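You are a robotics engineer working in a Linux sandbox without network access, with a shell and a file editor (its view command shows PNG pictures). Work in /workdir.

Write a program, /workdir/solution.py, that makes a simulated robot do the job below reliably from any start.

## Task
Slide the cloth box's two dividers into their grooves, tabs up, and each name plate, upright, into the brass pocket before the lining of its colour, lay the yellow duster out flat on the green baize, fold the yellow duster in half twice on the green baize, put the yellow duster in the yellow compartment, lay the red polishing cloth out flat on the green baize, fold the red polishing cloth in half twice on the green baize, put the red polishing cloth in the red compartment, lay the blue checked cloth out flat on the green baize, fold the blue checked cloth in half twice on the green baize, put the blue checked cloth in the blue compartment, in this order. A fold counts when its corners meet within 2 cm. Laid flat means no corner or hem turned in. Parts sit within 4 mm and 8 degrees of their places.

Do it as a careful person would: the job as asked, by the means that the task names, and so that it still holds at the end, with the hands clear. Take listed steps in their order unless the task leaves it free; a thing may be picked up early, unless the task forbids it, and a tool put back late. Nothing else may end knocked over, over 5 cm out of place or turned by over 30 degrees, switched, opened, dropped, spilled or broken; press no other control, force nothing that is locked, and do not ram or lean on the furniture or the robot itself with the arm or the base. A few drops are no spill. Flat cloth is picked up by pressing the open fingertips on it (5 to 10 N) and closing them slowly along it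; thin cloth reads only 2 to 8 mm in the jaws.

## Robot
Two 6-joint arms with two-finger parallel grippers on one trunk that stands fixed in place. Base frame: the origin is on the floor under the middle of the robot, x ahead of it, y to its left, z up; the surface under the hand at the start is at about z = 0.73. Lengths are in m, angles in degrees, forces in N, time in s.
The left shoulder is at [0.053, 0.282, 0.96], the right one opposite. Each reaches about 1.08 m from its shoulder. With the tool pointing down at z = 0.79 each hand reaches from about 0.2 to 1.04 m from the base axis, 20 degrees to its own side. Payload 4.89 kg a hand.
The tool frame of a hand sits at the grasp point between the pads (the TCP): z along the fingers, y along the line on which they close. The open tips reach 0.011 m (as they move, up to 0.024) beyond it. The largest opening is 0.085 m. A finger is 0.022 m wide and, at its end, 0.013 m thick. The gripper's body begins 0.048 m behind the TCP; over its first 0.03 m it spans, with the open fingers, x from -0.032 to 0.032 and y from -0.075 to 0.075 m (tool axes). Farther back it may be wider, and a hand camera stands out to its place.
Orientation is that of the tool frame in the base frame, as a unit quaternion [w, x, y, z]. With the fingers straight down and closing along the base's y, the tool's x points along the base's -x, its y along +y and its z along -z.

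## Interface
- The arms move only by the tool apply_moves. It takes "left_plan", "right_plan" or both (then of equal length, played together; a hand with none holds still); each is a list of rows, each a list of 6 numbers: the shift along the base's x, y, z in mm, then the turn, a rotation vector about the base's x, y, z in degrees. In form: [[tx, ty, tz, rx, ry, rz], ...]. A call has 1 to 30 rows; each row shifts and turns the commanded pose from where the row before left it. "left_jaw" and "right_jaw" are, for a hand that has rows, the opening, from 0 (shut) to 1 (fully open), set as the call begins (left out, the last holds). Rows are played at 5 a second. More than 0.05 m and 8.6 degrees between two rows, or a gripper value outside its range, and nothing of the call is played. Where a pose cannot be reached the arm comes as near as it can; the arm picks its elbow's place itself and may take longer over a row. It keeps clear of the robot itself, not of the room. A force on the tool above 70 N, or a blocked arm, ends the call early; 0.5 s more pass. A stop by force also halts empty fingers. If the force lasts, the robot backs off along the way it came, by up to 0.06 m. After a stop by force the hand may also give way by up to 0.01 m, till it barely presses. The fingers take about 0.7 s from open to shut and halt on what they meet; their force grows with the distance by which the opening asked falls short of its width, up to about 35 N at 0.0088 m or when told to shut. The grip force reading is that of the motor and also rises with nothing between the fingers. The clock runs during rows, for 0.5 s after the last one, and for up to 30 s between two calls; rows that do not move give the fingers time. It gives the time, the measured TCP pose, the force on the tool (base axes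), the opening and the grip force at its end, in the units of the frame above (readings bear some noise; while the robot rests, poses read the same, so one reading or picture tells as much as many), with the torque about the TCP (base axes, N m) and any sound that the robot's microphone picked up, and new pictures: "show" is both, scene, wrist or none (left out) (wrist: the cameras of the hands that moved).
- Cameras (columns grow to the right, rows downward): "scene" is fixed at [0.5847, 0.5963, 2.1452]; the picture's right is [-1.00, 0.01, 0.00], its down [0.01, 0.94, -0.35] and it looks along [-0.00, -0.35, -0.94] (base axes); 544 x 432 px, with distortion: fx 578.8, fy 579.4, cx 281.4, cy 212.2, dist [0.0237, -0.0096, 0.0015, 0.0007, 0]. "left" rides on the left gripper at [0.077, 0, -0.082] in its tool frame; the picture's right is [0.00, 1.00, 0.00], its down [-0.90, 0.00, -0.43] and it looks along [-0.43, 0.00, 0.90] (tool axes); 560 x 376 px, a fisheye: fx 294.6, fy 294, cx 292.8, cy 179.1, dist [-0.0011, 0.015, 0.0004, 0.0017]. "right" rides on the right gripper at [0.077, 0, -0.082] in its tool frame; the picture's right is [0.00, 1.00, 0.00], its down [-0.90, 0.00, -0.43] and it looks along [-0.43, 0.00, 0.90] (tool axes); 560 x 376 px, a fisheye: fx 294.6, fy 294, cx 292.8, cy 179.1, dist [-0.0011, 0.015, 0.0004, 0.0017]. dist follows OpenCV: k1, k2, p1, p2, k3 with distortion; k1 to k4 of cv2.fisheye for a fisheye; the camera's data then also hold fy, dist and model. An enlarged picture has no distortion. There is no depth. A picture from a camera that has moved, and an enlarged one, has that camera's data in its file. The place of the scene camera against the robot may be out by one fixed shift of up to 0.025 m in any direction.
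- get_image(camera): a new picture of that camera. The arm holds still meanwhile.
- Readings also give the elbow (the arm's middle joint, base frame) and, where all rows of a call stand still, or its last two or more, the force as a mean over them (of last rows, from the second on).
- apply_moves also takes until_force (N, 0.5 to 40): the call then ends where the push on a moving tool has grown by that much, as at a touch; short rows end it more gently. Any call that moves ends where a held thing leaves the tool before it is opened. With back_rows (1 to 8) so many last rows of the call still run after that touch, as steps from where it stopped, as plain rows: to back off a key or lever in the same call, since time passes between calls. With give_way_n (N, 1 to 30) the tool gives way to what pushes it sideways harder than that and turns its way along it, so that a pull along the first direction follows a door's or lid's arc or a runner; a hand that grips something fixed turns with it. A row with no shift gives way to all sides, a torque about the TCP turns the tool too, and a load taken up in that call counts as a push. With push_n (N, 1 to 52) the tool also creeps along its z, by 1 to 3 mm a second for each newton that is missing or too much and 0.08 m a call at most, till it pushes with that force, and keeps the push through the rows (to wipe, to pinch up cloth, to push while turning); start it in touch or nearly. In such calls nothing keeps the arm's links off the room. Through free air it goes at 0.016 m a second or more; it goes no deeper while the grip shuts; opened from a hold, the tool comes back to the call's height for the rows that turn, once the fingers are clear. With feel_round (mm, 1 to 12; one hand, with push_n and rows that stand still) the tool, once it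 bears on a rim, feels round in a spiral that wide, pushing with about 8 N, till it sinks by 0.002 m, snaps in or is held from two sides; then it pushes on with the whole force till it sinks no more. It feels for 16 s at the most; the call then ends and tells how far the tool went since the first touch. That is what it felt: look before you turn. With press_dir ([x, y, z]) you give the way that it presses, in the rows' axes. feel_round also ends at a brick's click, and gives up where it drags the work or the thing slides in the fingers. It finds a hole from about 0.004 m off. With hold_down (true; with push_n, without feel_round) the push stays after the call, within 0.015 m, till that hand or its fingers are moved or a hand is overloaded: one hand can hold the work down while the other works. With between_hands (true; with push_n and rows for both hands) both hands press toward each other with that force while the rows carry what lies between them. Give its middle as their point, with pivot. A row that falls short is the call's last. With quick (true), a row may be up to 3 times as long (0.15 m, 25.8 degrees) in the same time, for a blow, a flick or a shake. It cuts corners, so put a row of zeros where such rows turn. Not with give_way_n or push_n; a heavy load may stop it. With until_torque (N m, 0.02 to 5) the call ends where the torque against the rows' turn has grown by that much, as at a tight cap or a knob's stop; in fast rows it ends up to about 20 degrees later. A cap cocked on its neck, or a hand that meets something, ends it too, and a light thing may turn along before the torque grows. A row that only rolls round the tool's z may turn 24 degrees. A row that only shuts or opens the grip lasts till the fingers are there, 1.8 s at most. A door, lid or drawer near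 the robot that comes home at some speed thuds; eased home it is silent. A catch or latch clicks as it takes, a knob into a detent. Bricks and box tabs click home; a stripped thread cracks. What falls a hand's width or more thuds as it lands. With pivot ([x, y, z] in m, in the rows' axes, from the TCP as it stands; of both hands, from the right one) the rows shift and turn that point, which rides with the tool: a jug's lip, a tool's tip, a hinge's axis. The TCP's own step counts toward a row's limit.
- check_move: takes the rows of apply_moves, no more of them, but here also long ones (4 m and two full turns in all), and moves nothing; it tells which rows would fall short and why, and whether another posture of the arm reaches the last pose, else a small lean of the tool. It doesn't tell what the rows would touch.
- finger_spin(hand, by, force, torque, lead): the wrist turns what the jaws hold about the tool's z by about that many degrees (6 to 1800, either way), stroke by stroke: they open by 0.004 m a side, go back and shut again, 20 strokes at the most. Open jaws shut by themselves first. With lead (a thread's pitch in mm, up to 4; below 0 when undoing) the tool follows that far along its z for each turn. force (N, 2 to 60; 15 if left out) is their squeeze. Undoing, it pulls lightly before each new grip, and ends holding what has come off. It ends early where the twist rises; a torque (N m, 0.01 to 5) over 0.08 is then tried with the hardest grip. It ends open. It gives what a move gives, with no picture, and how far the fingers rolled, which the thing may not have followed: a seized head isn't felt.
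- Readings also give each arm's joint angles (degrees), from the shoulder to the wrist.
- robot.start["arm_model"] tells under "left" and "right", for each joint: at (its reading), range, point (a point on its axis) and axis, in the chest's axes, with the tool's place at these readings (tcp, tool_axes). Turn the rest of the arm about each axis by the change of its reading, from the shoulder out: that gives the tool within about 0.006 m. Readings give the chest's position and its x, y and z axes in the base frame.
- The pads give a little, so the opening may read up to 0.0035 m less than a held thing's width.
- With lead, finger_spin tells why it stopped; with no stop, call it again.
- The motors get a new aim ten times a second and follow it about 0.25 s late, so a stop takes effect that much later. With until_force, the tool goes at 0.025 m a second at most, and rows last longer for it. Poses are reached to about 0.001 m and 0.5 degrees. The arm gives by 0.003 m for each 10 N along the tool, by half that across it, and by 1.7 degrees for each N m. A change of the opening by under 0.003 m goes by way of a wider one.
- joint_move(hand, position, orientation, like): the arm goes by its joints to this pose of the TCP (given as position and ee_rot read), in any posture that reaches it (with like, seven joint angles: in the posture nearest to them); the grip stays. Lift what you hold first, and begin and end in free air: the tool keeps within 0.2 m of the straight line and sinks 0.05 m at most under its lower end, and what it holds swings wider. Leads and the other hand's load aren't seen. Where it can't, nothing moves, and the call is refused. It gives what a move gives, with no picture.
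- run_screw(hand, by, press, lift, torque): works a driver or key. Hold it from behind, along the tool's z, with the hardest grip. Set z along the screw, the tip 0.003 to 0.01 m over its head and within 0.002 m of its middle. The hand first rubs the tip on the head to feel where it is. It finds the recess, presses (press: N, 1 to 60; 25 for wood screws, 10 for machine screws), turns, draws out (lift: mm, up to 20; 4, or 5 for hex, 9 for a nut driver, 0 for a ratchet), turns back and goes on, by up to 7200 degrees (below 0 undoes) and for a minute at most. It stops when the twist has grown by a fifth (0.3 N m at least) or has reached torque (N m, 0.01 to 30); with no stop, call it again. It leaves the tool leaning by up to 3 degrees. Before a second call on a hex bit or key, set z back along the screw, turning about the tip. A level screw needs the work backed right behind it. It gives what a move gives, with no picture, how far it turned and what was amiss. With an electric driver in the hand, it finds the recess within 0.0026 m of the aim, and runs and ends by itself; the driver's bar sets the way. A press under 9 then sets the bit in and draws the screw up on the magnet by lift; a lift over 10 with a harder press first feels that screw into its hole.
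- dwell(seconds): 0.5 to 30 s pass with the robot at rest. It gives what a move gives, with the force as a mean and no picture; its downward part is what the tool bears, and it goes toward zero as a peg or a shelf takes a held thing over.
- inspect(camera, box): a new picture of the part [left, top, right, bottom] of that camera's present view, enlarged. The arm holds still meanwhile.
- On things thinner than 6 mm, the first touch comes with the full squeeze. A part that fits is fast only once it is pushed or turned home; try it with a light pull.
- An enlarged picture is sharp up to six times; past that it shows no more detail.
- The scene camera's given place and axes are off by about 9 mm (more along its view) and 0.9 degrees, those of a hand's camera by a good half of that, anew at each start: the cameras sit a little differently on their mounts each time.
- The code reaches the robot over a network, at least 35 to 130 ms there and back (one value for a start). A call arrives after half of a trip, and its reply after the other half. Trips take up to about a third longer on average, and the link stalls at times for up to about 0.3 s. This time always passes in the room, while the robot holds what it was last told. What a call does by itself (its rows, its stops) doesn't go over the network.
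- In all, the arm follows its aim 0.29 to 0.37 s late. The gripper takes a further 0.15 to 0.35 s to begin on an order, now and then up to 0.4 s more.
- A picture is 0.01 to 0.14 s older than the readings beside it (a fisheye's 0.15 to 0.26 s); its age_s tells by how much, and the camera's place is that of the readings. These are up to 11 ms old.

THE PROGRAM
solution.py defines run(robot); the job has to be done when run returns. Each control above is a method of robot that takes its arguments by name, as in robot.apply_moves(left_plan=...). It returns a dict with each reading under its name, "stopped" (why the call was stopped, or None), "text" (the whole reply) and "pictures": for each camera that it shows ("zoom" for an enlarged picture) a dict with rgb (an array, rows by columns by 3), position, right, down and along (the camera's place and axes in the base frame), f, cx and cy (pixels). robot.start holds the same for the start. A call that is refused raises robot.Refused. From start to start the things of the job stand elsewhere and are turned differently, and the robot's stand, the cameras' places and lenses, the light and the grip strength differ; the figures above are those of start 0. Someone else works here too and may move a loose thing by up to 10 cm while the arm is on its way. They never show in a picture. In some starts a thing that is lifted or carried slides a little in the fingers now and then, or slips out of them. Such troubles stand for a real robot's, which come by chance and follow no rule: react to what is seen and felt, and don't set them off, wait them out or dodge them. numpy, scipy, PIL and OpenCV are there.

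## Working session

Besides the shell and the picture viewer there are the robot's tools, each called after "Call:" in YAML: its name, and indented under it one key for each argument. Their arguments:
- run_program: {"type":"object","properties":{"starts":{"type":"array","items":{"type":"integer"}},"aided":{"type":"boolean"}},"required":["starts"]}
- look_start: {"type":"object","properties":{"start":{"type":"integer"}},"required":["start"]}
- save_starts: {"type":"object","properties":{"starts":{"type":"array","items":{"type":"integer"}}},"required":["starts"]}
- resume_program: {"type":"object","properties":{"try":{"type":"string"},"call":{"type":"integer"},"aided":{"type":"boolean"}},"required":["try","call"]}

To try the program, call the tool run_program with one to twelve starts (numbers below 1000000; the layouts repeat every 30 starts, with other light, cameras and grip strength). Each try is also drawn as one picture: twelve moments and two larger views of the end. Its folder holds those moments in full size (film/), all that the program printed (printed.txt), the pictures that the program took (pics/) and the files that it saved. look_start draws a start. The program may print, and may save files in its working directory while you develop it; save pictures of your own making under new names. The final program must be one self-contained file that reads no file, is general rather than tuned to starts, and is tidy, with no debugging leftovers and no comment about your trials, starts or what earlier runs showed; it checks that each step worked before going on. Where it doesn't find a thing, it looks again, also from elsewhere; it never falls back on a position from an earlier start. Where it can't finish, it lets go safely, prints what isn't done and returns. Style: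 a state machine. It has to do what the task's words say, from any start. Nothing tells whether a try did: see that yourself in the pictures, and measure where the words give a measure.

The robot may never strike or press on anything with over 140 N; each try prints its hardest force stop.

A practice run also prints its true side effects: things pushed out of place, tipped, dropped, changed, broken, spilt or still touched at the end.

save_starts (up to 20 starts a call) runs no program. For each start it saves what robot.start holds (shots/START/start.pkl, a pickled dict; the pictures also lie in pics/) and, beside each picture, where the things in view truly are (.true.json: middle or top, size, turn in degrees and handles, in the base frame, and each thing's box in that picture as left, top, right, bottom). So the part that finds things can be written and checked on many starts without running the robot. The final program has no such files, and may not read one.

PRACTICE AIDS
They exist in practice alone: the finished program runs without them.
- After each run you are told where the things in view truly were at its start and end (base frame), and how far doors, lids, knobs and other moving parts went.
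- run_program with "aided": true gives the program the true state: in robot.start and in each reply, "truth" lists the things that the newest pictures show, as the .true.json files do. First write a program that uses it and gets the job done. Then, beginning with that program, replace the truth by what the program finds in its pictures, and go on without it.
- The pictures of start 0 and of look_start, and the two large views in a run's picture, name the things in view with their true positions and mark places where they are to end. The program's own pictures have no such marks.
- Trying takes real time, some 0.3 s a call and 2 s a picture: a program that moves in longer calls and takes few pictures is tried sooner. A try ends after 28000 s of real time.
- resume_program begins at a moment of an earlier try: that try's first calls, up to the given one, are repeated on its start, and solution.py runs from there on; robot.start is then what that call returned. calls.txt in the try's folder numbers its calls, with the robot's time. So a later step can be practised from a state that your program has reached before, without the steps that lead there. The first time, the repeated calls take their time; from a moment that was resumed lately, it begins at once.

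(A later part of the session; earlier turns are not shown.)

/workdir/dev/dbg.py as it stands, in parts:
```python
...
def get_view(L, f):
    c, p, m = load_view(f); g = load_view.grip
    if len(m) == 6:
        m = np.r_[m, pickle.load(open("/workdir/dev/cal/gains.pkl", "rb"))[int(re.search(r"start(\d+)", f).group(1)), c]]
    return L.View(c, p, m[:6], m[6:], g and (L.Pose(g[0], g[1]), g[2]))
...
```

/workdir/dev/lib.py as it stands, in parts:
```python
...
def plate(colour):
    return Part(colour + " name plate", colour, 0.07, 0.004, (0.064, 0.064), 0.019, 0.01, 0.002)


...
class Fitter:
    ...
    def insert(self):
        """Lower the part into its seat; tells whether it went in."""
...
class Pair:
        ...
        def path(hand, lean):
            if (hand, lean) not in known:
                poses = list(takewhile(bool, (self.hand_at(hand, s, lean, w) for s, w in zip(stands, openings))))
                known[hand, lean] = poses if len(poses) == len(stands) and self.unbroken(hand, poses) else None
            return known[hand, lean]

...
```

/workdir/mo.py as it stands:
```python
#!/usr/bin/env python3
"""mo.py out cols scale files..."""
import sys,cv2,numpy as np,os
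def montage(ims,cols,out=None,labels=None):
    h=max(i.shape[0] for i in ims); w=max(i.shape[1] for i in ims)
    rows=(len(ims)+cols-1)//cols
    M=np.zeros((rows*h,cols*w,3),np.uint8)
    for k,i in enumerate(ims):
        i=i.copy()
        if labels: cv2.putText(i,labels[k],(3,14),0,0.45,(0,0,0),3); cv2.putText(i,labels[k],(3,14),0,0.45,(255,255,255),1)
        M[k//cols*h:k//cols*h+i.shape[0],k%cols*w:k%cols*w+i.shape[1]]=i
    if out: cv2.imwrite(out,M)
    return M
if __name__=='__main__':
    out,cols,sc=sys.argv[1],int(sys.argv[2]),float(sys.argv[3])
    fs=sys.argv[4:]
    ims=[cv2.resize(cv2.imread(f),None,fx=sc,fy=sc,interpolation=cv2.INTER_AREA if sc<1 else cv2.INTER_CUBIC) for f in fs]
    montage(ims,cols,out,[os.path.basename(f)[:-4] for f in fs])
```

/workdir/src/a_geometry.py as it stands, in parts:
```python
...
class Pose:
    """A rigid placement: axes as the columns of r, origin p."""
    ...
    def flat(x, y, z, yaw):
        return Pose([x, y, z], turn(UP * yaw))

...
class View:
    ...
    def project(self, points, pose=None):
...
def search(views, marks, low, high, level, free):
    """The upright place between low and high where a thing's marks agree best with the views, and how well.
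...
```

```bash
cd /workdir && grep -vE "look|check" runs/026_start7/log.txt | sed -n 1,32p | cut -c1-260; echo; grep -vE "look|check" runs/026_start12/log.txt | sed -n 18,75p | cut -c1-260
```

```text
[c1 t2 r2]   mv  L4 [0.6286 0.1989 1.1122] F[-0.41, -0.43, 1.15] T[0.01, 0.0, -0.05] w85.2 R4 [ 0.6289 -0.1192  1.1131] F[-0.32, 0.45, 0.37] T[0.03, 0.02, 0.01] w85.2 errl[ 0.8 -1.6 -1.8] errr[ 1.1  0.3 -0.9] {'quick': True} 
[c4 t4 r6]   mv  L6 [0.6292 0.4435 1.1182] F[-0.24, 1.05, 0.09] T[0.01, -0.02, -0.01] w85.2 R6 [ 0.6276 -0.3608  1.1149] F[-0.17, -0.87, -0.2] T[0.0, -0.02, -0.01] w85.2 errl[1.4 3.  4.2] errr[-0.2 -1.3  0.9] {'quick': True} 
[c6 t4 r12] search cloth box 0.78 [ 0.8965 -0.0595  0.7302] 91.0 ('off', [-2.5, -0.4, 0.2], 0.0, 0)
[c6 t4 r13] fit cloth box True [ 0.2468 -1.8361  0.2995] [211. 185.] 0.61 0.69 ('off', [-0.7, -0.1, 0.2], 0.3, 0)
[c6 t4 r14] search slotted block 0.87 [ 0.8045 -0.4075  0.7302] -2.0 ('off', [-3.5, -0.5, 0.2], -1.0, 0)
[c6 t4 r15] fit slotted block True [2.1859 0.3741 1.0928] [63. 37.] 0.59 0.88 ('off', [-1.3, -0.2, 0.2], 0.1, 0)
[c6 t4 r16] search plate block 0.86 [ 0.6085 -0.3675  0.7302] 84.0 ('off', [0.5, 2.5, 0.2], -2.0, 0)
[c6 t4 r17] fit plate block True [-2.0271  1.184   1.807 ] [48. 64.] 0.62 0.88 ('off', [-0.9, 0.6, 0.2], -0.2, 0)
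[c7 t13 r21]   mv  L7 [0.5842 0.4974 0.9753] F[-0.26, 0.36, -0.23] T[0.0, 0.03, 0.02] w85.2 R7 [ 0.8952 -0.1579  0.9489] F[0.71, 0.55, 0.35] T[0.0, 0.0, -0.07] w85.2 errl[-2.7 -2.6 -4.9] errr[-0.2  1.3  1.9] {'quick': True} 
[c9 t15 r24]   mv  R5 [0.8689 0.0277 0.9433] F[0.12, 0.7, 0.19] T[-0.01, 0.02, -0.01] w85.2 errr[ 0.5  1.8 -0.9] {'quick': True} 
[c10 t15 r26] fit cloth box True [-0.067  -0.3157  0.0723] [272. 351.] 0.71 0.98 ('off', [-0.4, -0.1, 0.2], 0.4, 0)
[c11 t17 r28]   mv  R7 [ 0.8062 -0.3384  0.9308] F[-0.65, -1.1, -0.19] T[-0.02, 0.0, 0.01] w85.2 errr[-0.3 -1.2 -6.6] {'quick': True} 
[c13 t19 r30]   mv  R4 [ 0.8052 -0.4764  0.9384] F[0.18, -1.14, -0.12] T[0.02, 0.01, 0.01] w85.2 errr[-1.3  0.8  1. ] {'quick': True} 
[c14 t19 r32] fit slotted block True [ 0.5221 -0.6462  0.2147] [101.  53.] 0.65 1.0 ('off', [-0.8, -0.9, 0.2], 0.3, 0)
[c14 t19 r32] grasp -11.349619627288327 right 0.006 (array([ 0., -0.,  0.]), -0.6924498442821173) [0.     0.     0.0585]
[c15 t22 r33]   mv  R3 [ 0.8067 -0.4291  0.8926] F[0.1, 0.22, -0.2] T[-0.02, -0.01, 0.0] w33.7 errr[-0.2  0.8 -1.1] {'quick': True} 
[c16 t22 r35] fit slotted block True [ 0.0749  0.1048 -0.2846] [73. 31.] 0.85 1.0 ('off', [-0.7, -0.8, 0.2], 0.0, 0)
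[c17 t23 r36]   mv  R3 [ 0.8071 -0.4313  0.8402] F[-0.3, 0.1, 0.3] T[0.01, 0.01, -0.02] w33.7 errr[ 0.2 -1.4  1.5]  
[c18 t26 r37]   mv  R7 [ 0.8073 -0.4312  0.8124] F[0.3, 0.4, 0.1] T[-0.03, -0.03, 0.03] w33.7 errr[ 0.4 -1.3  3.7] {'until_force': 5} 
[c19 t27 r38]   mv  R4 [ 0.8062 -0.4303  0.7945] F[0.0, 0.1, -0.1] T[0.03, 0.0, -0.01] w14.9 errr[-0.7 -0.4  0.8] {'until_force': 5} ["stopped in row 4 (right hand): the force on the tool changed by as much as was asked; the commanded pose now lies on the row'
[c19 t27 r38] TROUBLE divider 1 the hand met something on its way down to the divider 1
[c21 t29 r41]   mv  L1 [0.5845 0.4972 0.9753] F[0.02, -0.12, 0.08] T[0.05, 0.01, 0.02] w85.2 R1 [ 0.8062 -0.4304  0.7948] F[0.02, -0.24, 0.19] T[0.0, 0.01, 0.01] w85.1  
[c22 t30 r41]   mv  L2 [0.5844 0.4971 1.0256] F[0.8, 0.3, -0.4] T[-0.01, -0.01, 0.0] w85.2 R2 [ 0.8045 -0.4318  0.8445] F[1.1, 0.4, -0.7] T[-0.02, -0.02, 0.0] w85.1  
[c23 t32 r43]   mv  R5 [ 0.8046 -0.4737  0.9358] F[-0.46, -0.06, 0.56] T[0.03, -0.01, -0.01] w85.1 errr[-2.5  4.1 -1.6] {'quick': True} 
[c25 t34 r45]   mv  R4 [ 0.8097 -0.3368  0.9382] F[0.2, 1.02, 0.32] T[-0.02, -0.04, 0.0] w85.1 errr[2.6 1.  0.8] {'quick': True} 
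[c26 t34 r47] fit slotted block True [-0.2521  7.0056 -0.4286] [111.  54.] 0.68 0.96 ('off', [-0.9, 0.2, 0.2], -0.4, 0)
[c26 t34 r47] grasp 7.372213060949992 right 0.006 (array([ -0.4416, -17.9946,   0.    ]), -1.4056517954294612) [-0.0036  0.      0.0607]
[c27 t36 r48]   mv  R4 [ 0.8039 -0.3819  0.8982] F[0.68, -0.48, 0.14] T[-0.05, 0.0, -0.04] w34.4 errr[-0.2 -3.2  2.3] {'quick': True} 
[c28 t36 r50] fit slotted block True [-0.5979  0.5302 -0.0556] [80. 16.] 0.82 1.0 ('off', [-1.5, 0.8, 0.2], -0.5, 0)
[c29 t38 r51]   mv  R3 [ 0.8063 -0.3783  0.8412] F[-0.7, -0.4, -0.5] T[0.0, -0.01, -0.04] w34.4 errr[2.2 0.4 0.3]  
[c30 t40 r52]   mv  R7 [ 0.8044 -0.3795  0.8104] F[-1.2, -0.3, -0.2] T[0.0, 0.03, 0.0] w34.4 errr[ 0.3 -0.8 -0.5] {'until_force': 5} 
[c31 t41 r53]   mv  R3 [ 0.8039 -0.3777  0.796 ] F[0.8, -1.3, 2.2] T[-0.08, -0.01, 0.06] w15.8 errr[-0.2  1.   0.1] {'until_force': 5} 

[c23 t32 r36] calibration [-0.     -0.      0.      0.2133  2.3375  3.1412  3.5034 -0.2788 -0.072  -0.523  -1.761  -1.7289 -8.843   0.1264 -0.1461  0.1144] [302. 401. 276. 319.]
[c23 t32 r37] table [ 0.5176 -0.0597] 0.7302197217336864 0.351140500048486
[c24 t37 r39]   mv  L8 [0.4799 0.0984 1.115 ] F[-0.02, -1.67, 0.71] T[-0.02, 0.0, 0.01] w85.2 R8 [ 0.478  -0.2195  1.1127] F[-0.39, -0.34, 0.89] T[0.04, 0.03, 0.01] w85.3 errl[ 1.4 -1.9  1. ] errr[-0.5  0.2 -1.3] {'quick': True} 
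[c27 t40 r44]   mv  L6 [0.4777 0.3412 1.114 ] F[-0.22, 1.33, -0.13] T[0.02, 0.0, -0.01] w85.2 R6 [ 0.4786 -0.4616  1.114 ] F[-0.1, -1.23, 0.07] T[0.0, 0.03, 0.04] w85.3 errl[-0.8  0.9  0. ] errr[ 0.1 -1.9  0. ] {'quick': True} 
[c29 t40 r49] search cloth box 0.72 [ 0.7791 -0.1357  0.7302] -91.0 ('off', [-2.9, -0.6, 0.2], 0.0, 0)
[c29 t40 r49] fit cloth box True [-2.4696  1.6798  0.0305] [107. 143.] 0.54 0.75 ('off', [-1.1, 1.8, 0.2], 0.0, 0)
[c29 t40 r50] search slotted block 0.91 [ 0.7271 -0.4877  0.7302] 169.0 ('off', [-1.9, 1.3, 0.2], -1.0, 0)
[c29 t40 r50] fit slotted block True [-2.4019 -0.4658  0.5527] [51. 32.] 0.62 0.92 ('off', [0.6, 1.3, 0.2], -0.4, 0)
[c29 t40 r51] search plate block 0.82 [ 0.4951 -0.4557  0.7302] 59.99999999999999 ('off', [1.1, -1.7, 0.2], 2.0, 0)
[c29 t40 r51] fit plate block True [ 0.41    2.1236 -2.1177] [35. 44.] 0.45 0.79 ('off', [-0.5, -0.3, 0.2], -0.1, 0)
[c30 t46 r54]   mv  L8 [0.4508 0.5043 0.9789] F[0.06, 0.95, -0.36] T[0.0, -0.01, 0.0] w85.2 R8 [ 0.7785 -0.2325  0.9465] F[1.05, 0.67, -0.33] T[-0.05, 0.01, -0.01] w85.3 errl[-0.3  1.3 -1.3] errr[ 0.6  0.8 -0.5] {'quick': True} 
[c32 t48 r56]   mv  R5 [ 0.778  -0.033   0.9477] F[-0.27, 1.06, 0.18] T[0.0, 0.02, -0.02] w85.3 errr[0.1 0.3 0.7] {'quick': True} 
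[c33 t48 r58] fit cloth box True [1.1081 1.1297 0.0744] [272. 359.] 0.72 0.98 ('off', [-0.0, 0.7, 0.2], 0.1, 0)
[c34 t50 r59]   mv  R7 [ 0.7294 -0.4183  0.9381] F[-0.14, -1.23, -0.16] T[-0.01, -0.02, -0.03] w85.3 errr[-0.  -0.6  0.7] {'quick': True} 
[c36 t52 r61]   mv  R4 [ 0.7291 -0.5564  0.9369] F[0.22, -1.03, -0.07] T[0.01, -0.03, 0.01] w85.3 errr[-0.3  1.3 -0.5] {'quick': True} 
[c37 t52 r63] fit slotted block True [-0.4544  2.3914  0.3707] [92. 52.] 0.61 0.98 ('off', [0.6, -1.2, 0.2], -0.1, 0)
[c37 t52 r63] grasp -10.873410736038984 right 0.006 (array([ 0., -0.,  0.]), -10.076643469911428) [0.     0.     0.0585]
[c38 t54 r64]   mv  R4 [ 0.7334 -0.4681  0.8929] F[0.22, 0.62, -0.3] T[-0.01, -0.01, 0.01] w34.3 errr[-0.   0.4 -0.8] {'quick': True} 
[c39 t54 r66] fit slotted block True [ 0.0612 -1.0483  0.2467] [74. 33.] 0.86 1.0 ('off', [0.7, -0.1, 0.2], 0.2, 0)
[c40 t55 r66]   mv  R3 [ 0.7335 -0.4694  0.8396] F[-0.7, 0.4, -0.4] T[0.03, 0.0, 0.03] w34.3 errr[ 0.1 -0.9  0.9]  
[c41 t57 r68]   mv  R7 [ 0.734  -0.4683  0.8089] F[0.0, 0.3, 0.0] T[0.03, 0.01, 0.02] w34.3 errr[0.6 0.2 0.2] {'until_force': 5} 
[c42 t59 r69]   mv  R4 [ 0.733  -0.4678  0.7952] F[0.5, 0.4, 1.2] T[0.0, 0.0, -0.05] w15.1 errr[-0.4  0.7  1.5] {'until_force': 5} ["stopped in row 4 (right hand): the force on the tool changed by as much as was asked; the commanded pose now lies on the row's 
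[c42 t59 r69] TROUBLE divider 1 the hand met something on its way down to the divider 1
[c44 t61 r72]   mv  L1 [0.4507 0.504  0.9792] F[0.15, 0.05, 0.13] T[0.03, -0.01, 0.0] w85.2 R1 [ 0.733  -0.4679  0.7952] F[-0.02, 0.25, 0.23] T[0.0, 0.03, 0.0] w85.1  
[c45 t62 r73]   mv  L2 [0.4505 0.5037 1.0281] F[-0.1, -0.3, 0.0] T[-0.01, -0.01, 0.04] w85.2 R2 [ 0.7325 -0.4675  0.8453] F[-0.6, -0.5, -1.1] T[0.02, -0.03, 0.0] w85.1  
[c46 t64 r74]   mv  R5 [ 0.7287 -0.4207  0.9374] F[-0.34, 0.56, 0.53] T[-0.01, -0.03, 0.01] w85.1 errr[-0.8 -1.6  0. ] {'quick': True} 
[c48 t65 r77]   mv  R4 [ 0.73   -0.5587  0.9381] F[0.15, -0.99, 0.13] T[0.02, 0.03, 0.0] w85.1 errr[0.5 0.4 0.7] {'quick': True} 
[c49 t65 r79] fit slotted block True [0.6209 8.9284 0.3426] [99. 49.] 0.63 0.97 ('off', [0.6, -0.8, 0.2], 0.5, 0)
[c49 t65 r79] grasp -11.559624597727135 right 0.006 (array([ 0., -0.,  0.]), -9.487336122199146) [0.     0.     0.0585]
[c50 t68 r81]   mv  R3 [ 0.725  -0.5192  0.8934] F[0.19, 0.36, -0.38] T[0.03, -0.05, 0.02] w33.9 errr[ 1.   0.3 -0.3] {'quick': True} 
[c51 t68 r82] fit slotted block True [-0.0221 -0.8441  0.1153] [84. 34.] 0.94 1.0 ('off', [0.7, 0.0, 0.2], 0.6, 0)
[c52 t69 r83]   mv  R3 [ 0.7237 -0.5194  0.8375] F[0.3, -0.7, -0.4] T[0.04, -0.01, 0.01] w33.9 errr[-0.3  0.1 -1.2]  
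[c53 t71 r84]   mv  R6 [ 0.7242 -0.5196  0.8091] F[0.5, 0.5, -1.2] T[0.0, 0.02, 0.0] w33.9 errr[ 0.2 -0.1  0.4] {'until_force': 5} 
[c54 t73 r85]   mv  R4 [ 0.7227 -0.5197  0.7953] F[0.1, -0.3, 0.2] T[0.05, -0.01, -0.01] w14.7 errr[-1.3 -0.2  1.6] {'until_force': 5} ["stopped in row 4 (right hand): the force on the tool changed by as much as was asked; the commanded pose now lies on the ro
[c54 t73 r85] TROUBLE divider 2 the hand met something on its way down to the divider 2
[c56 t75 r88]   mv  L1 [0.4502 0.5039 1.0283] F[0.14, 0.16, -0.02] T[0.03, -0.01, 0.03] w85.2 R1 [ 0.7229 -0.5196  0.7948] F[-0.04, 0.0, -0.03] T[0.02, 0.0, 0.0] w85.4  
[c57 t76 r88]   mv  L2 [0.4504 0.5034 1.0783] F[0.1, 0.8, 0.0] T[-0.04, -0.01, -0.04] w85.2 R2 [ 0.7234 -0.5203  0.8445] F[0.7, -0.2, -0.1] T[-0.01, -0.01, 0.03] w85.4  
[c58 t78 r90]   mv  R7 [ 0.4916 -0.5228  0.9381] F[-1.56, 0.04, 0.15] T[0.0, -0.04, 0.04] w85.4 errr[-1.7  1.5  0.7] {'quick': True} 
[c60 t80 r92]   mv  R4 [ 0.4947 -0.3839  0.9383] F[0.3, 1.44, -0.14] T[-0.03, 0.02, 0.06] w85.4 errr[1.4 0.4 0.9] {'quick': True} 
[c61 t80 r94] fit plate block True [0.7538 0.7813 0.4156] [ 55. 100.] 0.74 0.91 ('off', [-0.8, 0.7, 0.2], 0.3, 0)
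[c61 t80 r94] stock {'yellow name plate': array([1., 0., 0.]), 'red name plate': array([0., 1., 0.]), 'blue name plate': array([0., 0., 1.])}
[c61 t80 r96] grasp 0.4306483189267354 right 0.004 (array([ 0., -0.,  0.]), 58.29791107330351) [0.     0.     0.0604]
[c62 t83 r97]   mv  R6 [ 0.5342 -0.4792  0.8944] F[0.15, -0.67, -0.25] T[-0.03, 0.01, -0.03] w32.2 errr[ 0.1 -0.7 -0.2] {'quick': True} 
[c63 t83 r99] fit plate block True [-0.7109 -0.1628  0.18  ] [26. 61.] 0.72 0.84 ('off', [-1.0, 0.1, 0.2], 0.5, 0)
[c64 t84 r99]   mv  R3 [ 0.5338 -0.4793  0.8389] F[-0.7, 0.5, 0.4] T[-0.04, 0.01, 0.01] w32.2 errr[-0.3 -0.8 -0.7]  
[c65 t86 r100]   mv  R6 [ 0.5342 -0.4784  0.8089] F[-0.7, 0.8, -0.9] T[-0.03, 0.01, 0.01] w32.2 errr[ 0.1  0.1 -0.7] {'until_force': 5} 
[c66 t88 r101]   mv  R3 [ 0.5342 -0.4786  0.7949] F[0.1, 0.3, -0.7] T[0.01, -0.02, -0.02] w13.1 errr[ 0.1 -0.1  0.3] {'until_force': 5} 
[c67 t89 r102]   mv  R1 [ 0.5342 -0.4785  0.795 ] F[-0.28, -0.08, -0.03] T[0.01, -0.01, 0.0] w3.9  
[c68 t90 r103]   mv  R3 [ 0.5341 -0.4783  0.8187] F[0.3, -0.6, 0.6] T[0.01, 0.02, 0.03] w3.9  
[c69 t94 r106]   mv  R14 [ 0.6795 -0.1333  0.8962] F[0.28, 0.71, 0.18] T[0.03, 0.01, -0.01] w3.9 errr[ 0.  -0.5 -1.4]  
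[c70 t94 r107] fit cloth box True [-0.25    0.0322  0.0352] [84. 93.] 0.78 0.98 ('off', [0.0, 0.9, 0.2], 0.1, 0)
[c71 t96 r109]   mv  R4 [ 0.6795 -0.1389  0.8534] F[-0.3, 0.0, 0.3] T[0.0, -0.02, -0.02] w3.9 errr[0.1 0.6 1.2]  
[c72 t98 r111]   mv  R8 [ 0.679  -0.1406  0.8176] F[0.2, -0.5, -0.5] T[0.0, 0.01, -0.01] w3.9 errr[-0.4 -1.1  0.4] {'until_force': 3} 
[c73 t101 r113]   mv  R19 [ 0.6788 -0.1449  0.8174] F[0.1, 1.1, 0.2] T[0.03, -0.03, 0.02] w3.9 {'until_force': 2.5} ["stopped in row 11 (right hand): the force on the tool changed by as much as was asked; the commanded pose now lies on the row's line, as far a
[c74 t102 r114]   mv  R2 [ 0.6789 -0.1446  0.8174] F[0.27, 0.56, -0.02] T[0.02, -0.01, -0.01] w3.9  
[c74 t102 r114] wall 0.0009024091325656181 [0.0004 0.0192] [ 0.27  0.56 -0.02]
[c75 t104 r116]   mv  R6 [ 0.6793 -0.1331  0.8115] F[-0.3, 0.9, -0.7] T[0.04, 0.02, 0.0] w3.9 errr[-0.2 -0.3 -0.1] {'until_force': 6} 
[c76 t105 r116]   mv  R1 [ 0.6796 -0.1329  0.8076] F[0.0, 0.5, 0.4] T[0.02, 0.01, 0.0] w3.9 errr[ 0.1 -0.1 -0. ] {'until_force': 8} 
```

```bash
cd /workdir && grep -vE "look|check" runs/026_start16/log.txt | awk '/c6[3-9] /,/c157 /' | cut -c1-250 | grep -vE "mv  L.*R" | head -90
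```

```text
[c63 t95 r103]   mv  R1 [0.8474 0.0509 0.8673] F[-0.7, 0.8, 0.7] T[0.01, 0.02, 0.03] w0.0  
[c63 t95 r103] SEATED divider 2 0 -0.0004729096339118888
[c64 t97 r105]   mv  R8 [ 0.5425 -0.3152  0.9371] F[-1.47, -1.53, -0.44] T[0.02, -0.01, 0.0] w85.3 errr[-3.6 -0.1 -0.2] {'quick': True} 
[c66 t99 r107]   mv  R4 [ 0.5461 -0.4556  0.9388] F[-0.26, -1.22, 0.04] T[0.02, -0.01, 0.04] w85.3 errr[ 0.  -0.5  1.5] {'quick': True} 
[c67 t99 r108] fit plate block True [-0.0488  1.734   0.354 ] [50. 79.] 0.6 0.92 ('off', [-0.5, -0.0, 0.1], 0.7, 0)
[c67 t99 r108] stock {'yellow name plate': array([1., 0., 0.]), 'red name plate': array([0., 1., 0.]), 'blue name plate': array([0., 0., 1.])}
[c67 t99 r108] grasp 48.9372427841172 right 0.07 (array([ -1.3628, -17.9483,   0.    ]), -4.342226780148356) [-0.      0.0015  0.0546]
[c68 t101 r109]   mv  R4 [ 0.5936 -0.3891  0.8857] F[1.52, 0.59, 0.39] T[-0.04, 0.02, -0.02] w85.3 errr[ 2.7 -0.5 -3. ] {'quick': True} 
[c69 t101 r111] fit plate block True [ 0.9625 -7.2068  0.0298] [26. 53.] 0.86 0.92 ('off', [6.8, 0.4, 0.1], 0.7, 0)
[c69 t101 r111] TROUBLE yellow name plate the plate block has been moved
[c73 t105 r114]   mv  R4 [ 0.5499 -0.4571  0.9384] F[-1.09, -0.56, -0.27] T[0.01, 0.01, -0.01] w85.3 errr[-1.7 -2.5  1.1] {'quick': True} 
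[c75 t107 r118]   mv  R4 [ 0.5534 -0.3087  0.9368] F[0.28, 1.58, -0.11] T[0.01, -0.02, -0.02] w85.3 errr[ 1.8  5.9 -0.5] {'quick': True} 
[c76 t107 r120] fit plate block True [-0.9562  6.8794 -0.1517] [50. 73.] 0.57 0.91 ('off', [-0.1, -0.1, 0.1], 0.5, 0)
[c76 t107 r120] stock {'red name plate': array([0., 1., 0.]), 'blue name plate': array([0., 0., 1.])}
[c76 t107 r120] grasp 48.02876862933496 right 0.07 (array([ -1.401 , -17.9454,   0.    ]), -4.464122921004005) [-0.      0.0015  0.0546]
[c77 t109 r121]   mv  R4 [ 0.5468 -0.3872  0.89  ] F[0.49, -0.85, 0.37] T[-0.02, 0.04, 0.05] w85.3 errr[ 3.4 -2.2  1.3] {'quick': True} 
[c78 t109 r122] fit plate block True [0.9449 0.8835 0.1938] [15. 54.] 0.66 0.88 ('off', [-0.9, 0.9, 0.1], 0.7, 0)
[c79 t110 r123]   mv  R3 [ 0.541  -0.3837  0.8339] F[0.3, 0.1, 0.2] T[-0.03, 0.02, 0.0] w84.6 errr[-2.4  1.3  0.2]  
[c80 t112 r124]   mv  R7 [ 0.5388 -0.3863  0.8027] F[0.3, 0.3, 0.5] T[-0.03, -0.03, -0.01] w84.6 errr[-4.6 -1.3 -1. ] {'until_force': 5} 
[c81 t114 r126]   mv  R3 [ 0.5437 -0.3848  0.7893] F[-0.1, 0.1, -1.0] T[-0.02, -0.01, -0.03] w79.0 errr[0.3 0.2 0.6] {'until_force': 5} 
[c82 t116 r127]   mv  R1 [ 0.5436 -0.3848  0.7896] F[0.08, 0.16, 0.21] T[0.03, 0.02, 0.04] w69.9  
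[c83 t118 r129]   mv  R3 [ 0.5443 -0.3843  0.813 ] F[-0.7, 0.4, 0.1] T[0.02, -0.02, -0.01] w69.9  
[c84 t122 r132]   mv  R16 [0.5954 0.0373 0.8334] F[-0.3, 0.0, 0.2] T[-0.01, -0.02, 0.01] w69.9 errr[-1.4 -1.4 -1.3]  
[c85 t124 r134]   mv  L6 [0.613  0.2376 0.9152] F[0.92, -1.24, 0.06] T[0.01, 0.03, 0.0] w85.3 errl[-1.6  2.4 -0.6] {'quick': True} 
[c87 t124 r137] gauge [-0.006  0.    -0.004] [-0.0019 -0.     -0.0003] [-0.0535  0.0375 -0.0002] [45.  0. 36.  0. 26. 29.] [45.  3. 52.  3. 52. 49.] ('off', [0.8, 1.1, 1.5], -0.0, 1)
[c88 t126 r138]   mv  L4 [0.5374 0.4954 0.9804] F[0.4, 0.3, -0.4] T[0.01, -0.02, -0.04] w85.3 errl[-0.2 -4.7  0.3] {'quick': True} 
[c89 t130 r142]   mv  R15 [ 0.9444 -0.212   0.892 ] F[0.83, -0.34, -0.01] T[0.01, -0.03, 0.0] w69.9 errr[-0.3  1.2  1.1]  
[c90 t130 r144] fit cloth box True [0.6942 1.7225 0.0554] [107.  47.] 0.91 0.75 ('off', [-0.5, 0.4, 0.1], 0.1, 0)
[c91 t132 r146]   mv  R4 [ 0.9456 -0.2195  0.8455] F[-0.9, 0.4, 0.9] T[0.0, 0.01, 0.0] w69.9 errr[ 2.5 -1.5 -0. ]  
[c92 t134 r148]   mv  R8 [ 0.9432 -0.2165  0.8135] F[-1.1, 0.0, -0.8] T[-0.01, -0.01, 0.02] w69.9 errr[0.1 1.5 3. ] {'until_force': 3} ["stopped in row 8 (right hand): the force on the tool changed by as much as was asked; the commanded pose now lies
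[c92 t134 r148] inserted red name plate False 0.01 0.023567594616205723 [0.0003 0.0059 0.0236]
[c94 t136 r150]   mv  R4 [ 0.943  -0.2169  0.8535] F[0.4, 0.6, -0.6] T[-0.02, 0.02, 0.01] w69.9  
[c95 t139 r153]   mv  R15 [0.5944 0.0363 0.8356] F[0.0, 0.6, -0.4] T[0.02, -0.03, 0.0] w69.9 errr[-2.4 -2.4  0.9]  
[c96 t141 r154]   mv  L6 [0.6148 0.2328 0.916 ] F[0.68, -1.37, -0.24] T[-0.04, -0.02, 0.03] w85.3 errl[ 0.2 -2.4  0.2] {'quick': True} 
[c98 t141 r157] gauge [0.    0.    0.006] [-0.0009  0.     -0.0004] [ 0.7452 -0.5175  0.0035] [45.  0. 36.  0. 26. 29.] [45.  3. 52.  3. 52. 49.] ('off', [0.2, 1.1, 1.7], 0.2, 1)
[c99 t144 r159]   mv  L4 [0.5369 0.5008 0.9773] F[0.1, 0.4, 0.6] T[0.04, -0.02, -0.01] w85.3 errl[-0.7  0.7 -2.8] {'quick': True} 
[c100 t147 r161]   mv  R15 [ 0.9452 -0.2121  0.8883] F[0.76, -0.3, 0.0] T[0.0, -0.01, 0.0] w69.9 errr[ 1.2  0.3 -2.8]  
[c101 t147 r163] fit cloth box True [ 0.0366 -0.0578 -0.0112] [100.  48.] 0.86 0.75 ('off', [-0.4, 0.5, 0.1], 0.1, 0)
[c102 t149 r165]   mv  R4 [ 0.9447 -0.217   0.8468] F[-0.5, 0.2, -0.1] T[0.0, -0.03, 0.02] w69.9 errr[0.6 1.  1.1]  
[c103 t152 r166]   mv  R8 [ 0.9444 -0.2178  0.8117] F[-0.1, 0.7, -0.1] T[-0.01, -0.03, 0.0] w69.9 errr[0.3 0.2 1. ] {'until_force': 3} 
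[c104 t155 r169]   mv  R19 [ 0.9444 -0.2246  0.8117] F[0.4, 0.7, 0.1] T[0.05, -0.02, -0.01] w69.9 {'until_force': 2.5} ["stopped in row 14 (right hand): the force on the tool changed by as much as was asked; the commanded pose now lies on the row's l
[c105 t156 r170]   mv  R2 [ 0.9452 -0.2246  0.8118] F[-0.58, 1.86, 0.26] T[0.12, 0.04, -0.05] w69.9  
[c105 t156 r170] wall 0.002335633370698864 [-0.0011  0.02  ] [-0.58  1.86  0.26]
[c106 t158 r172]   mv  R6 [ 0.9439 -0.2139  0.8051] F[1.5, 0.9, 1.0] T[0.06, -0.05, -0.1] w69.9 errr[-0.1  0.1 -0. ] {'until_force': 6} 
[c107 t159 r173]   mv  R1 [ 0.9443 -0.2138  0.8014] F[1.1, -0.3, 0.7] T[0.07, -0.11, -0.02] w69.9 errr[0.3 0.2 0.3] {'until_force': 8} 
[c107 t159 r173] inserted red name plate True 0.01 0.010289727725071529 [0.0002 0.     0.0103]
[c108 t160 r174]   mv  R1 [ 0.9443 -0.2138  0.8014] F[0.45, 0.24, 0.3] T[-0.02, -0.05, -0.01] w79.3  
[c109 t162 r174]   mv  R2 [ 0.9436 -0.2133  0.8518] F[0.2, -0.1, 0.1] T[0.05, -0.02, 0.0] w79.3  
[c110 t164 r176]   mv  R3 [ 0.9465 -0.2125  0.8577] F[0.0, 0.06, 0.02] T[0.0, -0.02, -0.05] w0.1 errr[-0.3 -0.2  0.1]  
[c111 t166 r177]   mv  R9 [ 0.9456 -0.2127  0.8261] F[-0.6, -0.8, 1.4] T[0.0, 0.01, 0.0] w0.1 {'until_force': 6} ["stopped in row 9 (right hand): the force on the tool changed by as much as was asked; the commanded pose now lies on the row's line, as
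[c111 t166 r177] pressed red name plate -0.0014935802338447157 [-0.6 -0.8  1.4]
[c112 t167 r178]   mv  R1 [ 0.9464 -0.2132  0.8665] F[0.3, 0.0, -0.5] T[-0.01, 0.02, -0.01] w0.1  
[c112 t167 r178] SEATED red name plate 1 -0.0014935802338447157
[c113 t169 r179]   mv  R8 [ 0.5451 -0.3139  0.9399] F[-1.85, -0.85, 0.19] T[-0.04, 0.03, 0.0] w85.2 errr[1.2 0.2 2.6] {'quick': True} 
[c115 t171 r181]   mv  R4 [ 0.5395 -0.4522  0.9342] F[-0.16, -1.55, -0.34] T[-0.01, -0.04, -0.01] w85.2 errr[-4.4  1.9 -3.1] {'quick': True} 
[c116 t171 r183] fit plate block True [-0.5206 -1.1012  0.0168] [48. 68.] 0.55 0.92 ('off', [0.1, 0.3, 0.1], 0.7, 0)
[c116 t171 r183] stock {'blue name plate': array([0., 0., 1.])}
[c116 t171 r183] grasp 52.13422551063128 left 0.07 (array([ -1.3351, -17.9504,   0.    ]), -4.253539604770899) [-0.      0.0015  0.0546]
[c117 t175 r185]   mv  R14 [ 0.5387 -0.6521  0.9801] F[-0.14, -0.22, 0.12] T[0.03, 0.04, -0.03] w85.2 L14 [ 0.5001 -0.3785  0.8873] F[0.11, -1.3, 0.44] T[0.0, 0.02, -0.01] w85.3 errr[ 1.1 -1.1 -0. ] errl[ 4.3  2.5 -1.4] {'quick': True} 
[c118 t175 r187] fit plate block True [-0.2932 -1.3199  0.0233] [32. 50.] 0.71 0.91 ('off', [1.4, -0.1, 0.1], 0.8, 0)
[c119 t177 r188]   mv  L3 [ 0.4969 -0.3841  0.8356] F[0.1, -1.2, -0.1] T[-0.03, 0.0, 0.01] w85.3 errl[ 1.1 -3.1  1.9]  
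[c120 t179 r189]   mv  L7 [ 0.4913 -0.3808  0.8039] F[-0.6, -0.6, -1.2] T[0.0, 0.02, -0.01] w85.3 errl[-4.5  0.2  0.2] {'until_force': 5} 
[c121 t180 r190]   mv  L4 [ 0.4958 -0.3815  0.7881] F[-0.9, 1.0, 0.1] T[0.01, -0.04, -0.02] w79.3 errl[ 0.  -0.5 -0.6] {'until_force': 5} 
[c122 t182 r191]   mv  L1 [ 0.4958 -0.3816  0.7882] F[-0.11, -0.09, 0.2] T[-0.04, -0.02, 0.01] w69.9  
[c123 t184 r193]   mv  L3 [ 0.4951 -0.3813  0.8109] F[-0.2, -0.1, -0.1] T[0.01, 0.01, 0.01] w69.9  
[c124 t188 r195]   mv  L14 [ 0.5948 -0.0565  0.8375] F[-0.8, -0.5, -0.1] T[0.03, -0.02, 0.0] w69.9 errl[-2.   2.4  2.8]  
[c125 t190 r197]   mv  R8 [ 0.6172 -0.2589  0.9142] F[0.72, 1.36, 0.16] T[-0.02, 0.03, 0.03] w85.2 errr[ 2.6 -3.4 -1.6] {'quick': True} 
[c127 t190 r200] gauge [-0.002  0.     0.004] [-0.0001  0.     -0.0006] [-0.4468 -0.3122 -0.0024] [ 3. 45. 37.  0. 25. 27.] [ 3. 45. 52.  3. 51. 47.] ('off', [-0.5, 0.5, -0.4], -0.1, 1)
[c128 t192 r202]   mv  R4 [ 0.5326 -0.4951  0.9823] F[-1.0, -1.0, 0.0] T[0.0, -0.02, 0.03] w85.2 errr[-5.   4.8  2.2] {'quick': True} 
[c129 t196 r204]   mv  L15 [0.9428 0.1374 0.8891] F[0.54, 0.34, 0.17] T[-0.01, -0.03, 0.0] w69.9 errl[-1.7 -2.2 -2. ]  
[c130 t196 r206] fit cloth box True [-1.6754 -2.1229 -0.089 ] [108.  78.] 0.92 0.72 ('off', [1.7, -1.2, 0.1], -0.0, 0)
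[c131 t198 r208]   mv  L4 [0.9466 0.1438 0.8451] F[0.9, 0.0, -0.3] T[-0.02, -0.02, 0.0] w69.9 errl[-0.3  0.4 -0.7]  
[c132 t200 r210]   mv  L7 [0.9496 0.1428 0.8142] F[-0.1, 0.4, 0.0] T[0.01, -0.06, -0.02] w69.9 errl[ 2.7 -0.6  3.4] {'until_force': 3} ["stopped in row 7 (left hand): the force on the tool changed by as much as was asked; the commanded pose now lies 
[c132 t200 r210] inserted blue name plate False 0.01 0.023998124518665453 [ 0.0028 -0.005   0.024 ]
[c134 t202 r213]   mv  L4 [0.9495 0.1431 0.8541] F[-0.3, -0.8, -1.0] T[0.0, -0.02, 0.04] w69.9  
[c135 t205 r216]   mv  L15 [ 0.5983 -0.0588  0.8343] F[0.0, 0.6, -0.7] T[0.03, -0.01, 0.02] w69.9 errl[ 1.5  0.1 -0.4]  
[c136 t207 r218]   mv  R6 [ 0.6153 -0.2518  0.9161] F[0.9, 1.63, -0.02] T[-0.03, -0.02, 0.01] w85.2 errr[0.7 3.7 0.3] {'quick': True} 
[c138 t207 r221] gauge [-0.002 -0.     0.   ] [-0.0001  0.     -0.0007] [-0.3258 -0.2276  0.0026] [ 3. 46. 37.  0. 22. 27.] [ 3. 46. 53.  3. 50. 47.] ('off', [0.0, 0.9, 0.4], 0.9, 0)
[c139 t210 r222]   mv  R4 [ 0.5386 -0.5072  0.9726] F[0.0, -0.8, -0.7] T[0.03, 0.03, -0.02] w85.2 errr[ 1.  -7.3 -7.5] {'quick': True} 
[c140 t213 r225]   mv  L15 [0.9448 0.1363 0.8902] F[0.69, 0.26, 0.03] T[-0.01, 0.02, 0.01] w69.9 errl[-2.1 -1.5 -0.8]  
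[c141 t213 r227] fit cloth box True [ 0.1671  0.1994 -0.0305] [105.  75.] 0.91 0.73 ('off', [1.5, -1.0, 0.1], -0.0, 0)
[c142 t215 r228]   mv  L4 [0.9462 0.1441 0.8456] F[0.5, -0.1, -0.5] T[0.0, -0.01, 0.02] w69.9 errl[-0.6  0.6 -0.1]  
[c143 t218 r230]   mv  L7 [0.9487 0.1441 0.8144] F[0.1, 0.1, 0.8] T[0.01, -0.03, 0.0] w69.9 errl[1.9 0.6 3.7] {'until_force': 3} ["stopped in row 7 (left hand): the force on the tool changed by as much as was asked; the commanded pose now lies on the
[c143 t218 r230] inserted blue name plate False 0.01 0.02430720910744044 [ 0.0019 -0.0038  0.0243]
[c145 t219 r233]   mv  L4 [0.9479 0.1429 0.8533] F[0.0, 0.2, -0.3] T[0.01, -0.03, 0.0] w69.9  
[c146 t223 r236]   mv  L15 [ 0.5968 -0.059   0.8342] F[0.3, -0.5, 0.1] T[0.01, 0.0, 0.02] w69.9 errl[ 0.  -0.1 -0.5]  
[c147 t225 r238]   mv  R6 [ 0.6155 -0.2533  0.9145] F[0.69, 1.44, 0.2] T[-0.01, 0.0, 0.04] w85.2 errr[ 0.9  2.2 -1.3] {'quick': True} 
[c149 t225 r241] gauge [-0.004  0.     0.   ] [-0.0002 -0.     -0.0006] [-0.0957 -0.0676  0.0002] [ 3. 46. 37.  0. 25. 28.] [ 3. 46. 52.  3. 50. 47.] ('off', [-0.3, 0.0, 0.5], 0.2, 1)
[c150 t227 r242]   mv  R4 [ 0.5341 -0.4994  0.9824] F[-1.2, -0.1, -0.2] T[0.03, 0.0, 0.0] w85.2 errr[-3.5  0.5  2.3] {'quick': True} 
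[c151 t231 r246]   mv  L15 [0.9462 0.1382 0.8907] F[0.74, 0.45, 0.06] T[0.01, -0.02, -0.02] w69.9 errl[-0.4  0.3 -0.3]  
```

```bash
cd /workdir && cat > /tmp/st.py <<'E'
import re,glob,numpy as np
pairs={};stays=[]
def vec(s): return np.array([float(x) for x in s.split()])
for f in glob.glob('runs/026_start*/log.txt'):
    last={}
    for l in open(f):
        if '  mv ' not in l: continue
        for m in re.finditer(r'([LR])(\d+) \[([^\]]*)\]',l):
            h=m.group(1).lower(); n=int(m.group(2)); p=vec(m.group(3))
            e=re.search(r'err'+h+r'\[([^\]]*)\]',l); e=vec(e.group(1)) if e else None
            st='stopped' in l; kind='quick' if 'quick' in l else 'force' if 'until_force' in l else 'plain'
            if h in last and last[h][1] is not None and not last[h][2] and not st:
                p0,e0,_,k0=last[h]
                if e is not None: pairs.setdefault((k0,kind),[]).append((e0,e,np.linalg.norm(p-p0)))
                elif np.linalg.norm(p-p0)<0.008: stays.append((e0,(p-p0)*1000))
            last[h]=(p,e,st,kind)
for k,v in pairs.items():
    a=np.array([x[0] for x in v]).ravel(); b=np.array([x[1] for x in v]).ravel()
    print(k,len(v),'rms',a.std().round(2),b.std().round(2),'slope',(a@b/(a@a)).round(2),'dist',np.mean([x[2] for x in v]).round(3))
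a=np.array([x[0] for x in stays]).ravel(); b=np.array([x[1] for x in stays]).ravel()
print(len(stays),a.std(),b.std(),a@b/(a@a))
v=pairs[('plain','force')]
for lo,hi in ((0,0.008),(0.008,0.02),(0.02,0.05)):
    w=[x for k in (('plain','force'),('force','force')) for x in pairs[k] if lo<x[2]<=hi]; print(lo,hi,len(w),np.array([x[1] for x in w]).std(0))
E
python3 /tmp/st.py; grep -n "apply_moves" runs/026_start16/calls.txt | sed -n 45,52p | cut -c1-420
```

```text
('quick', 'quick') 287 rms 2.2 2.22 slope -0.37 dist 0.238
('quick', 'plain') 60 rms 1.93 1.31 slope -0.25 dist 0.056
('plain', 'force') 114 rms 1.16 1.1 slope 0.05 dist 0.033
('force', 'force') 98 rms 1.04 0.9 slope -0.16 dist 0.015
('plain', 'plain') 84 rms 1.5 1.23 slope -0.48 dist 0.099
107 1.0158837903931264 0.3367896621349836 -0.016105025005955273
0 0.008 28 [0.34543303 0.40322362 0.5737453 ]
0.008 0.02 57 [0.79385141 0.64630969 0.70958786]
0.02 0.05 127 [1.04381298 1.13133139 1.3590907 ]
64:64 91.3 s apply_moves
65:65 94.0 s apply_moves
66:66 95.0 s apply_moves
67:67 97.4 s apply_moves
69:69 99.0 s apply_moves
71:71 101.0 s apply_moves
74:74 102.4 s apply_moves
75:75 103.5 s apply_moves
```

```bash
cd /workdir && grep -vE "look|check" runs/026_start26/log.txt | awk '/c117 /,/c123 /' | cut -c1-250;  grep -vE "look|check" runs/026_start12/log.txt | awk '/c11[2-9] /,/c129 /' | cut -c1-330 | head -24; for s in 0 9; do grep -vE "look|check" runs/026_start$s/log.txt | grep -B4 "left the tool" | cut -c1-330; done; grep -E "search|fit " runs/026_start21/log.txt | head -12 | cut -c1-200; ls runs/026_start26/dbg | tail -8
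```

```text
[c117 t182 r183]   mv  R1 [ 0.7408 -0.1572  0.863 ] F[-0.1, -0.6, 0.3] T[0.0, -0.02, 0.01] w0.0  
[c117 t182 r183] SEATED red name plate 1 -0.0006971250756280245
[c118 t184 r185]   mv  R9 [ 0.5194 -0.5933  0.9358] F[-0.81, -1.11, 0.04] T[0.02, 0.03, 0.01] w85.4 errr[-0.7 -0.3 -1.5] {'quick': True} 
[c120 t186 r187]   mv  R4 [ 0.5204 -0.7308  0.939 ] F[0.16, -1.12, 0.26] T[0.03, 0.02, 0.02] w85.4 errr[0.3 2.2 1.7] {'quick': True} 
[c121 t186 r190] fit plate block True [-0.3425  4.1303  0.4499] [ 60. 125.] 0.84 0.96 ('off', [-1.2, -1.2, 0.1], -0.1, 0)
[c121 t186 r190] stock {'blue name plate': array([0. , 0. , 0.5])}
[c121 t186 r190] TROUBLE blue name plate <<run_path>.Part object at 0x7fbc69dd5350>
[c123 t187 r191]   mv  L1 [0.4889 0.5001 0.9837] F[-0.05, -0.12, -0.13] T[0.04, -0.01, -0.01] w85.2 R1 [ 0.5205 -0.7305  0.939 ] F[0.18, 0.06, -0.05] T[0.04, 0.01, 0.0] w85.4  
[c112 t157 r162]   mv  R3 [ 0.4513 -0.4288  0.8403] F[-0.4, -0.5, -1.0] T[-0.01, 0.01, 0.01] w31.8 errr[-1.2 -0.2  0.7]  
[c113 t159 r163]   mv  R7 [ 0.4535 -0.428   0.8091] F[-0.6, 0.3, -0.3] T[0.02, 0.01, 0.02] w31.8 errr[ 1.   0.6 -0.5] {'until_force': 5} 
[c114 t160 r163]   mv  R3 [ 0.4526 -0.4283  0.794 ] F[-0.1, 0.7, 0.9] T[0.0, 0.03, -0.01] w13.1 errr[ 0.1  0.3 -0.6] {'until_force': 5} 
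[c115 t162 r164]   mv  R1 [ 0.4525 -0.4283  0.794 ] F[0.15, 0.05, -0.12] T[-0.04, 0.02, 0.01] w4.0  
[c116 t163 r167]   mv  R3 [ 0.4527 -0.4285  0.8188] F[0.0, 0.3, -0.2] T[-0.02, 0.01, 0.0] w4.0  
[c117 t166 r170]   mv  R11 [ 0.678  -0.3078  0.8979] F[0.27, 0.35, -0.02] T[-0.03, 0.01, 0.04] w4.0 errr[0.8 1.  0.3]  
[c118 t166 r171] fit cloth box True [ 0.3111 -1.1923  0.156 ] [ 76. 120.] 0.83 0.78 ('off', [-0.6, 0.3, 0.2], 0.2, 0)
[c119 t168 r172]   mv  R4 [ 0.6759 -0.3172  0.8526] F[-0.1, -0.1, -0.8] T[0.0, -0.01, 0.02] w4.0 errr[-0.5 -1.   0.4]  
[c120 t170 r174]   mv  R8 [ 0.6764 -0.3166  0.8173] F[-1.1, -0.1, 1.3] T[0.0, 0.07, -0.04] w4.0 errr[ 0.  -0.4  0.1] {'until_force': 3} 
[c121 t172 r176]   mv  R19 [ 0.6763 -0.3189  0.8167] F[-1.1, -0.2, 0.4] T[-0.02, 0.1, -0.01] w4.0 {'until_force': 2.5} ["stopped in row 6 (right hand): the force on the tool changed by as much as was asked; the commanded pose now lies on the row's line, as far along as the tool got"]
[c122 t173 r177]   mv  R2 [ 0.6763 -0.3188  0.8168] F[-0.88, 0.11, 0.13] T[-0.01, 0.04, -0.05] w4.0  
[c122 t173 r177] wall -0.0009642647309358321 [-0.0001  0.0188] [-0.88  0.11  0.13]
[c123 t175 r178]   mv  R6 [ 0.6766 -0.3085  0.8118] F[-0.8, -2.0, 2.5] T[-0.08, 0.04, 0.0] w4.0 errr[ 0.1 -0.8  0.2] {'until_force': 6} 
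[c124 t176 r179]   mv  R1 [ 0.6766 -0.3084  0.8114] F[-0.5, -0.3, -0.3] T[0.02, 0.03, 0.06] w4.0 errr[ 0.1 -0.7  3.8] {'until_force': 8} ["stopped in row 1 (right hand): the force on the tool changed by as much as was asked; the commanded pose now lies on the row's line, as far along as the tool got"]
[c124 t176 r179] inserted blue name plate True 0.01 0.013752809105731623 [ 0.0002 -0.0004  0.0138]
[c126 t177 r182]   mv  R4 [ 0.6765 -0.3076  0.8512] F[1.3, -0.8, -0.3] T[0.0, 0.0, 0.02] w4.0  
[c127 t181 r184]   mv  R16 [ 0.5117 -0.033   0.9104] F[-0.2, 0.7, -0.5] T[0.0, -0.05, 0.01] w0.0 errr[ 14.1 -23.3  69.8]  ['heard: thud', 'stopped in row 15 (right hand): the held thing left the tool; the commanded pose is now the measured one']
[c127 t181 r184] TROUBLE blue name plate the right hand did not get where it was sent
[c129 t183 r187]   mv  L1 [0.4504 0.5037 1.078 ] F[-0.16, 0.04, -0.12] T[-0.01, 0.03, -0.03] w85.2 R1 [ 0.5121 -0.0333  0.9104] F[0.02, 0.02, 0.0] T[-0.01, 0.0, -0.03] w85.0  
[c66 t102 r109]   mv  R7 [ 0.625  -0.4016  0.8096] F[0.3, -0.5, 0.6] T[0.0, -0.01, 0.01] w32.5 errr[ 0.5  0.2 -0. ] {'until_force': 5} 
[c67 t104 r110]   mv  R3 [ 0.6237 -0.4014  0.794 ] F[0.1, -0.1, 1.2] T[-0.02, 0.0, 0.01] w13.3 errr[-0.8  0.4 -0.6] {'until_force': 5} 
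[c68 t105 r111]   mv  R1 [ 0.6238 -0.4014  0.7939] F[0.09, 0.08, 0.16] T[0.0, -0.04, -0.02] w3.9  
[c69 t106 r112]   mv  R3 [ 0.6243 -0.4013  0.8177] F[0.4, -0.4, -0.1] T[0.01, 0.01, 0.02] w3.9  
[c70 t110 r115]   mv  R14 [ 0.7889 -0.0591  0.8983] F[0.69, 0.72, 0.03] T[-0.03, 0.02, 0.0] w0.0 errr[-0.7 -0.3  0.7]  ['heard: thud', 'stopped in row 14 (right hand): the held thing left the tool; the commanded pose is now the measured one']
[c95 t141 r152]   mv  R7 [ 0.4931 -0.3815  0.8092] F[-0.6, 0.1, -0.2] T[-0.01, -0.02, -0.01] w31.9 errr[-0.7 -0.9 -0.4] {'until_force': 5} 
[c96 t142 r153]   mv  R3 [ 0.4934 -0.3812  0.7941] F[-0.4, 0.3, 0.1] T[-0.01, 0.02, 0.0] w13.0 errr[-0.4 -0.6 -0.5] {'until_force': 5} 
[c97 t143 r154]   mv  R1 [ 0.4933 -0.3811  0.7942] F[0.09, 0.01, -0.18] T[0.01, 0.0, -0.04] w3.8  
[c98 t144 r155]   mv  R3 [ 0.4935 -0.3818  0.8181] F[-0.3, -0.7, -0.6] T[-0.01, -0.02, 0.03] w3.8  
[c99 t146 r156]   mv  R19 [ 0.5474 -0.2784  0.8991] F[0.4, 0.4, -0.1] T[-0.06, 0.01, 0.01] w0.1 errr[-201.2 -397.6    1.5]  ['stopped in row 7 (right hand): the held thing left the tool; the commanded pose is now the measured one']
[c29 t41 r46] search cloth box 0.75 [ 0.8834 -0.0275  0.7302] -91.99999999999999 ('off', [-5.6, 1.8, 0.2], 0.0, 0)
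[c29 t41 r46] fit cloth box True [1.6829 4.5391 0.3786] [ 97. 131.] 0.56 0.73 ('off', [-1.1, -0.1, 0.2], 0.4, 0)
[c29 t41 r47] search slotted block 0.84 [ 0.8114 -0.3595  0.7302] 178.0 ('off', [-0.6, -1.5, 0.2], -1.0, 0)
[c29 t41 r47] fit slotted block True [ 0.0103 -1.167   0.7568] [52. 36.] 0.62 0.84 ('off', [-0.6, -0.3, 0.2], -0.2, 0)
[c29 t41 r48] search plate block 0.82 [ 0.5674 -0.3795  0.7302] 113.0 ('off', [0.4, 3.5, 0.2], -4.0, 0)
[c29 t41 r49] fit plate block True [-1.9429  2.0438  4.4666] [31. 71.] 0.63 0.87 ('off', [-0.7, 1.0, 0.2], 0.5, 0)
[c33 t49 r56] fit cloth box True [-0.5527  1.2934 -0.0534] [238. 342.] 0.69 0.98 ('off', [0.2, 0.4, 0.2], 0.3, 0)
[c37 t53 r63] fit slotted block True [-1.4736 -0.1687  0.1791] [87. 59.] 0.6 0.97 ('off', [0.9, -0.2, 0.2], -0.1, 0)
[c39 t55 r66] fit slotted block True [ 1.7475 -0.275  -0.3547] [64. 17.] 0.72 0.98 ('off', [-0.8, 0.2, 0.2], -0.4, 0)
[c46 t67 r77] fit cloth box True [-0.0011 -1.0044 -0.2114] [124. 211.] 0.83 0.97 ('off', [-0.8, 0.5, 0.2], 0.1, 0)
[c61 t88 r98] fit slotted block True [-1.3708  0.4043  0.3035] [116.  48.] 0.66 1.0 ('off', [0.5, -0.3, 0.2], -0.1, 0)
[c63 t90 r101] fit slotted block True [-0.1108 -0.0968 -0.1374] [88. 20.] 0.82 1.0 ('off', [0.6, -0.2, 0.2], -0.3, 0)
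0095_012_hover.jpg
0098_013_blocked.jpg
0103_014_gauge.jpg
0106_015_hover.jpg
0121_016_block.jpg
0122_017_trouble.jpg
0128_018_end.jpg
0128_019_end.jpg
```

```bash
cd /workdir && cat sh.sh; python3 - <<'E'
import sys; sys.path.insert(0,'dev')
from dbg import *; import lib as L, cv2
ims=[]
for f in ('0119','0121'):
    v=get_view(L,f'runs/026_start26/views/{f}.pkl'); im=np.clip(v.rgb,0,255).astype(np.uint8)
    pl=L.Pose.flat(0.523-0.003,-0.661-0.003,0.73,-61+180)*L.Pose([0,0.048,0.004])
    px=v.project(pl(L.plate('blue').top)); c=px.mean(0).astype(int)
    im=cv2.resize(im[c[1]-70:c[1]+70,c[0]-90:c[0]+90],None,fx=3,fy=3,interpolation=cv2.INTER_CUBIC)
    ims.append(im)
cv2.imwrite('v/a.png',np.hstack(ims)[...,::-1])
E
```

```text
#!/bin/bash
# sh.sh cols scale globs...  -> v/a.png
c=$1; s=$2; shift; shift
python3 /workdir/mo.py /workdir/v/a.png $c $s "$@"
```

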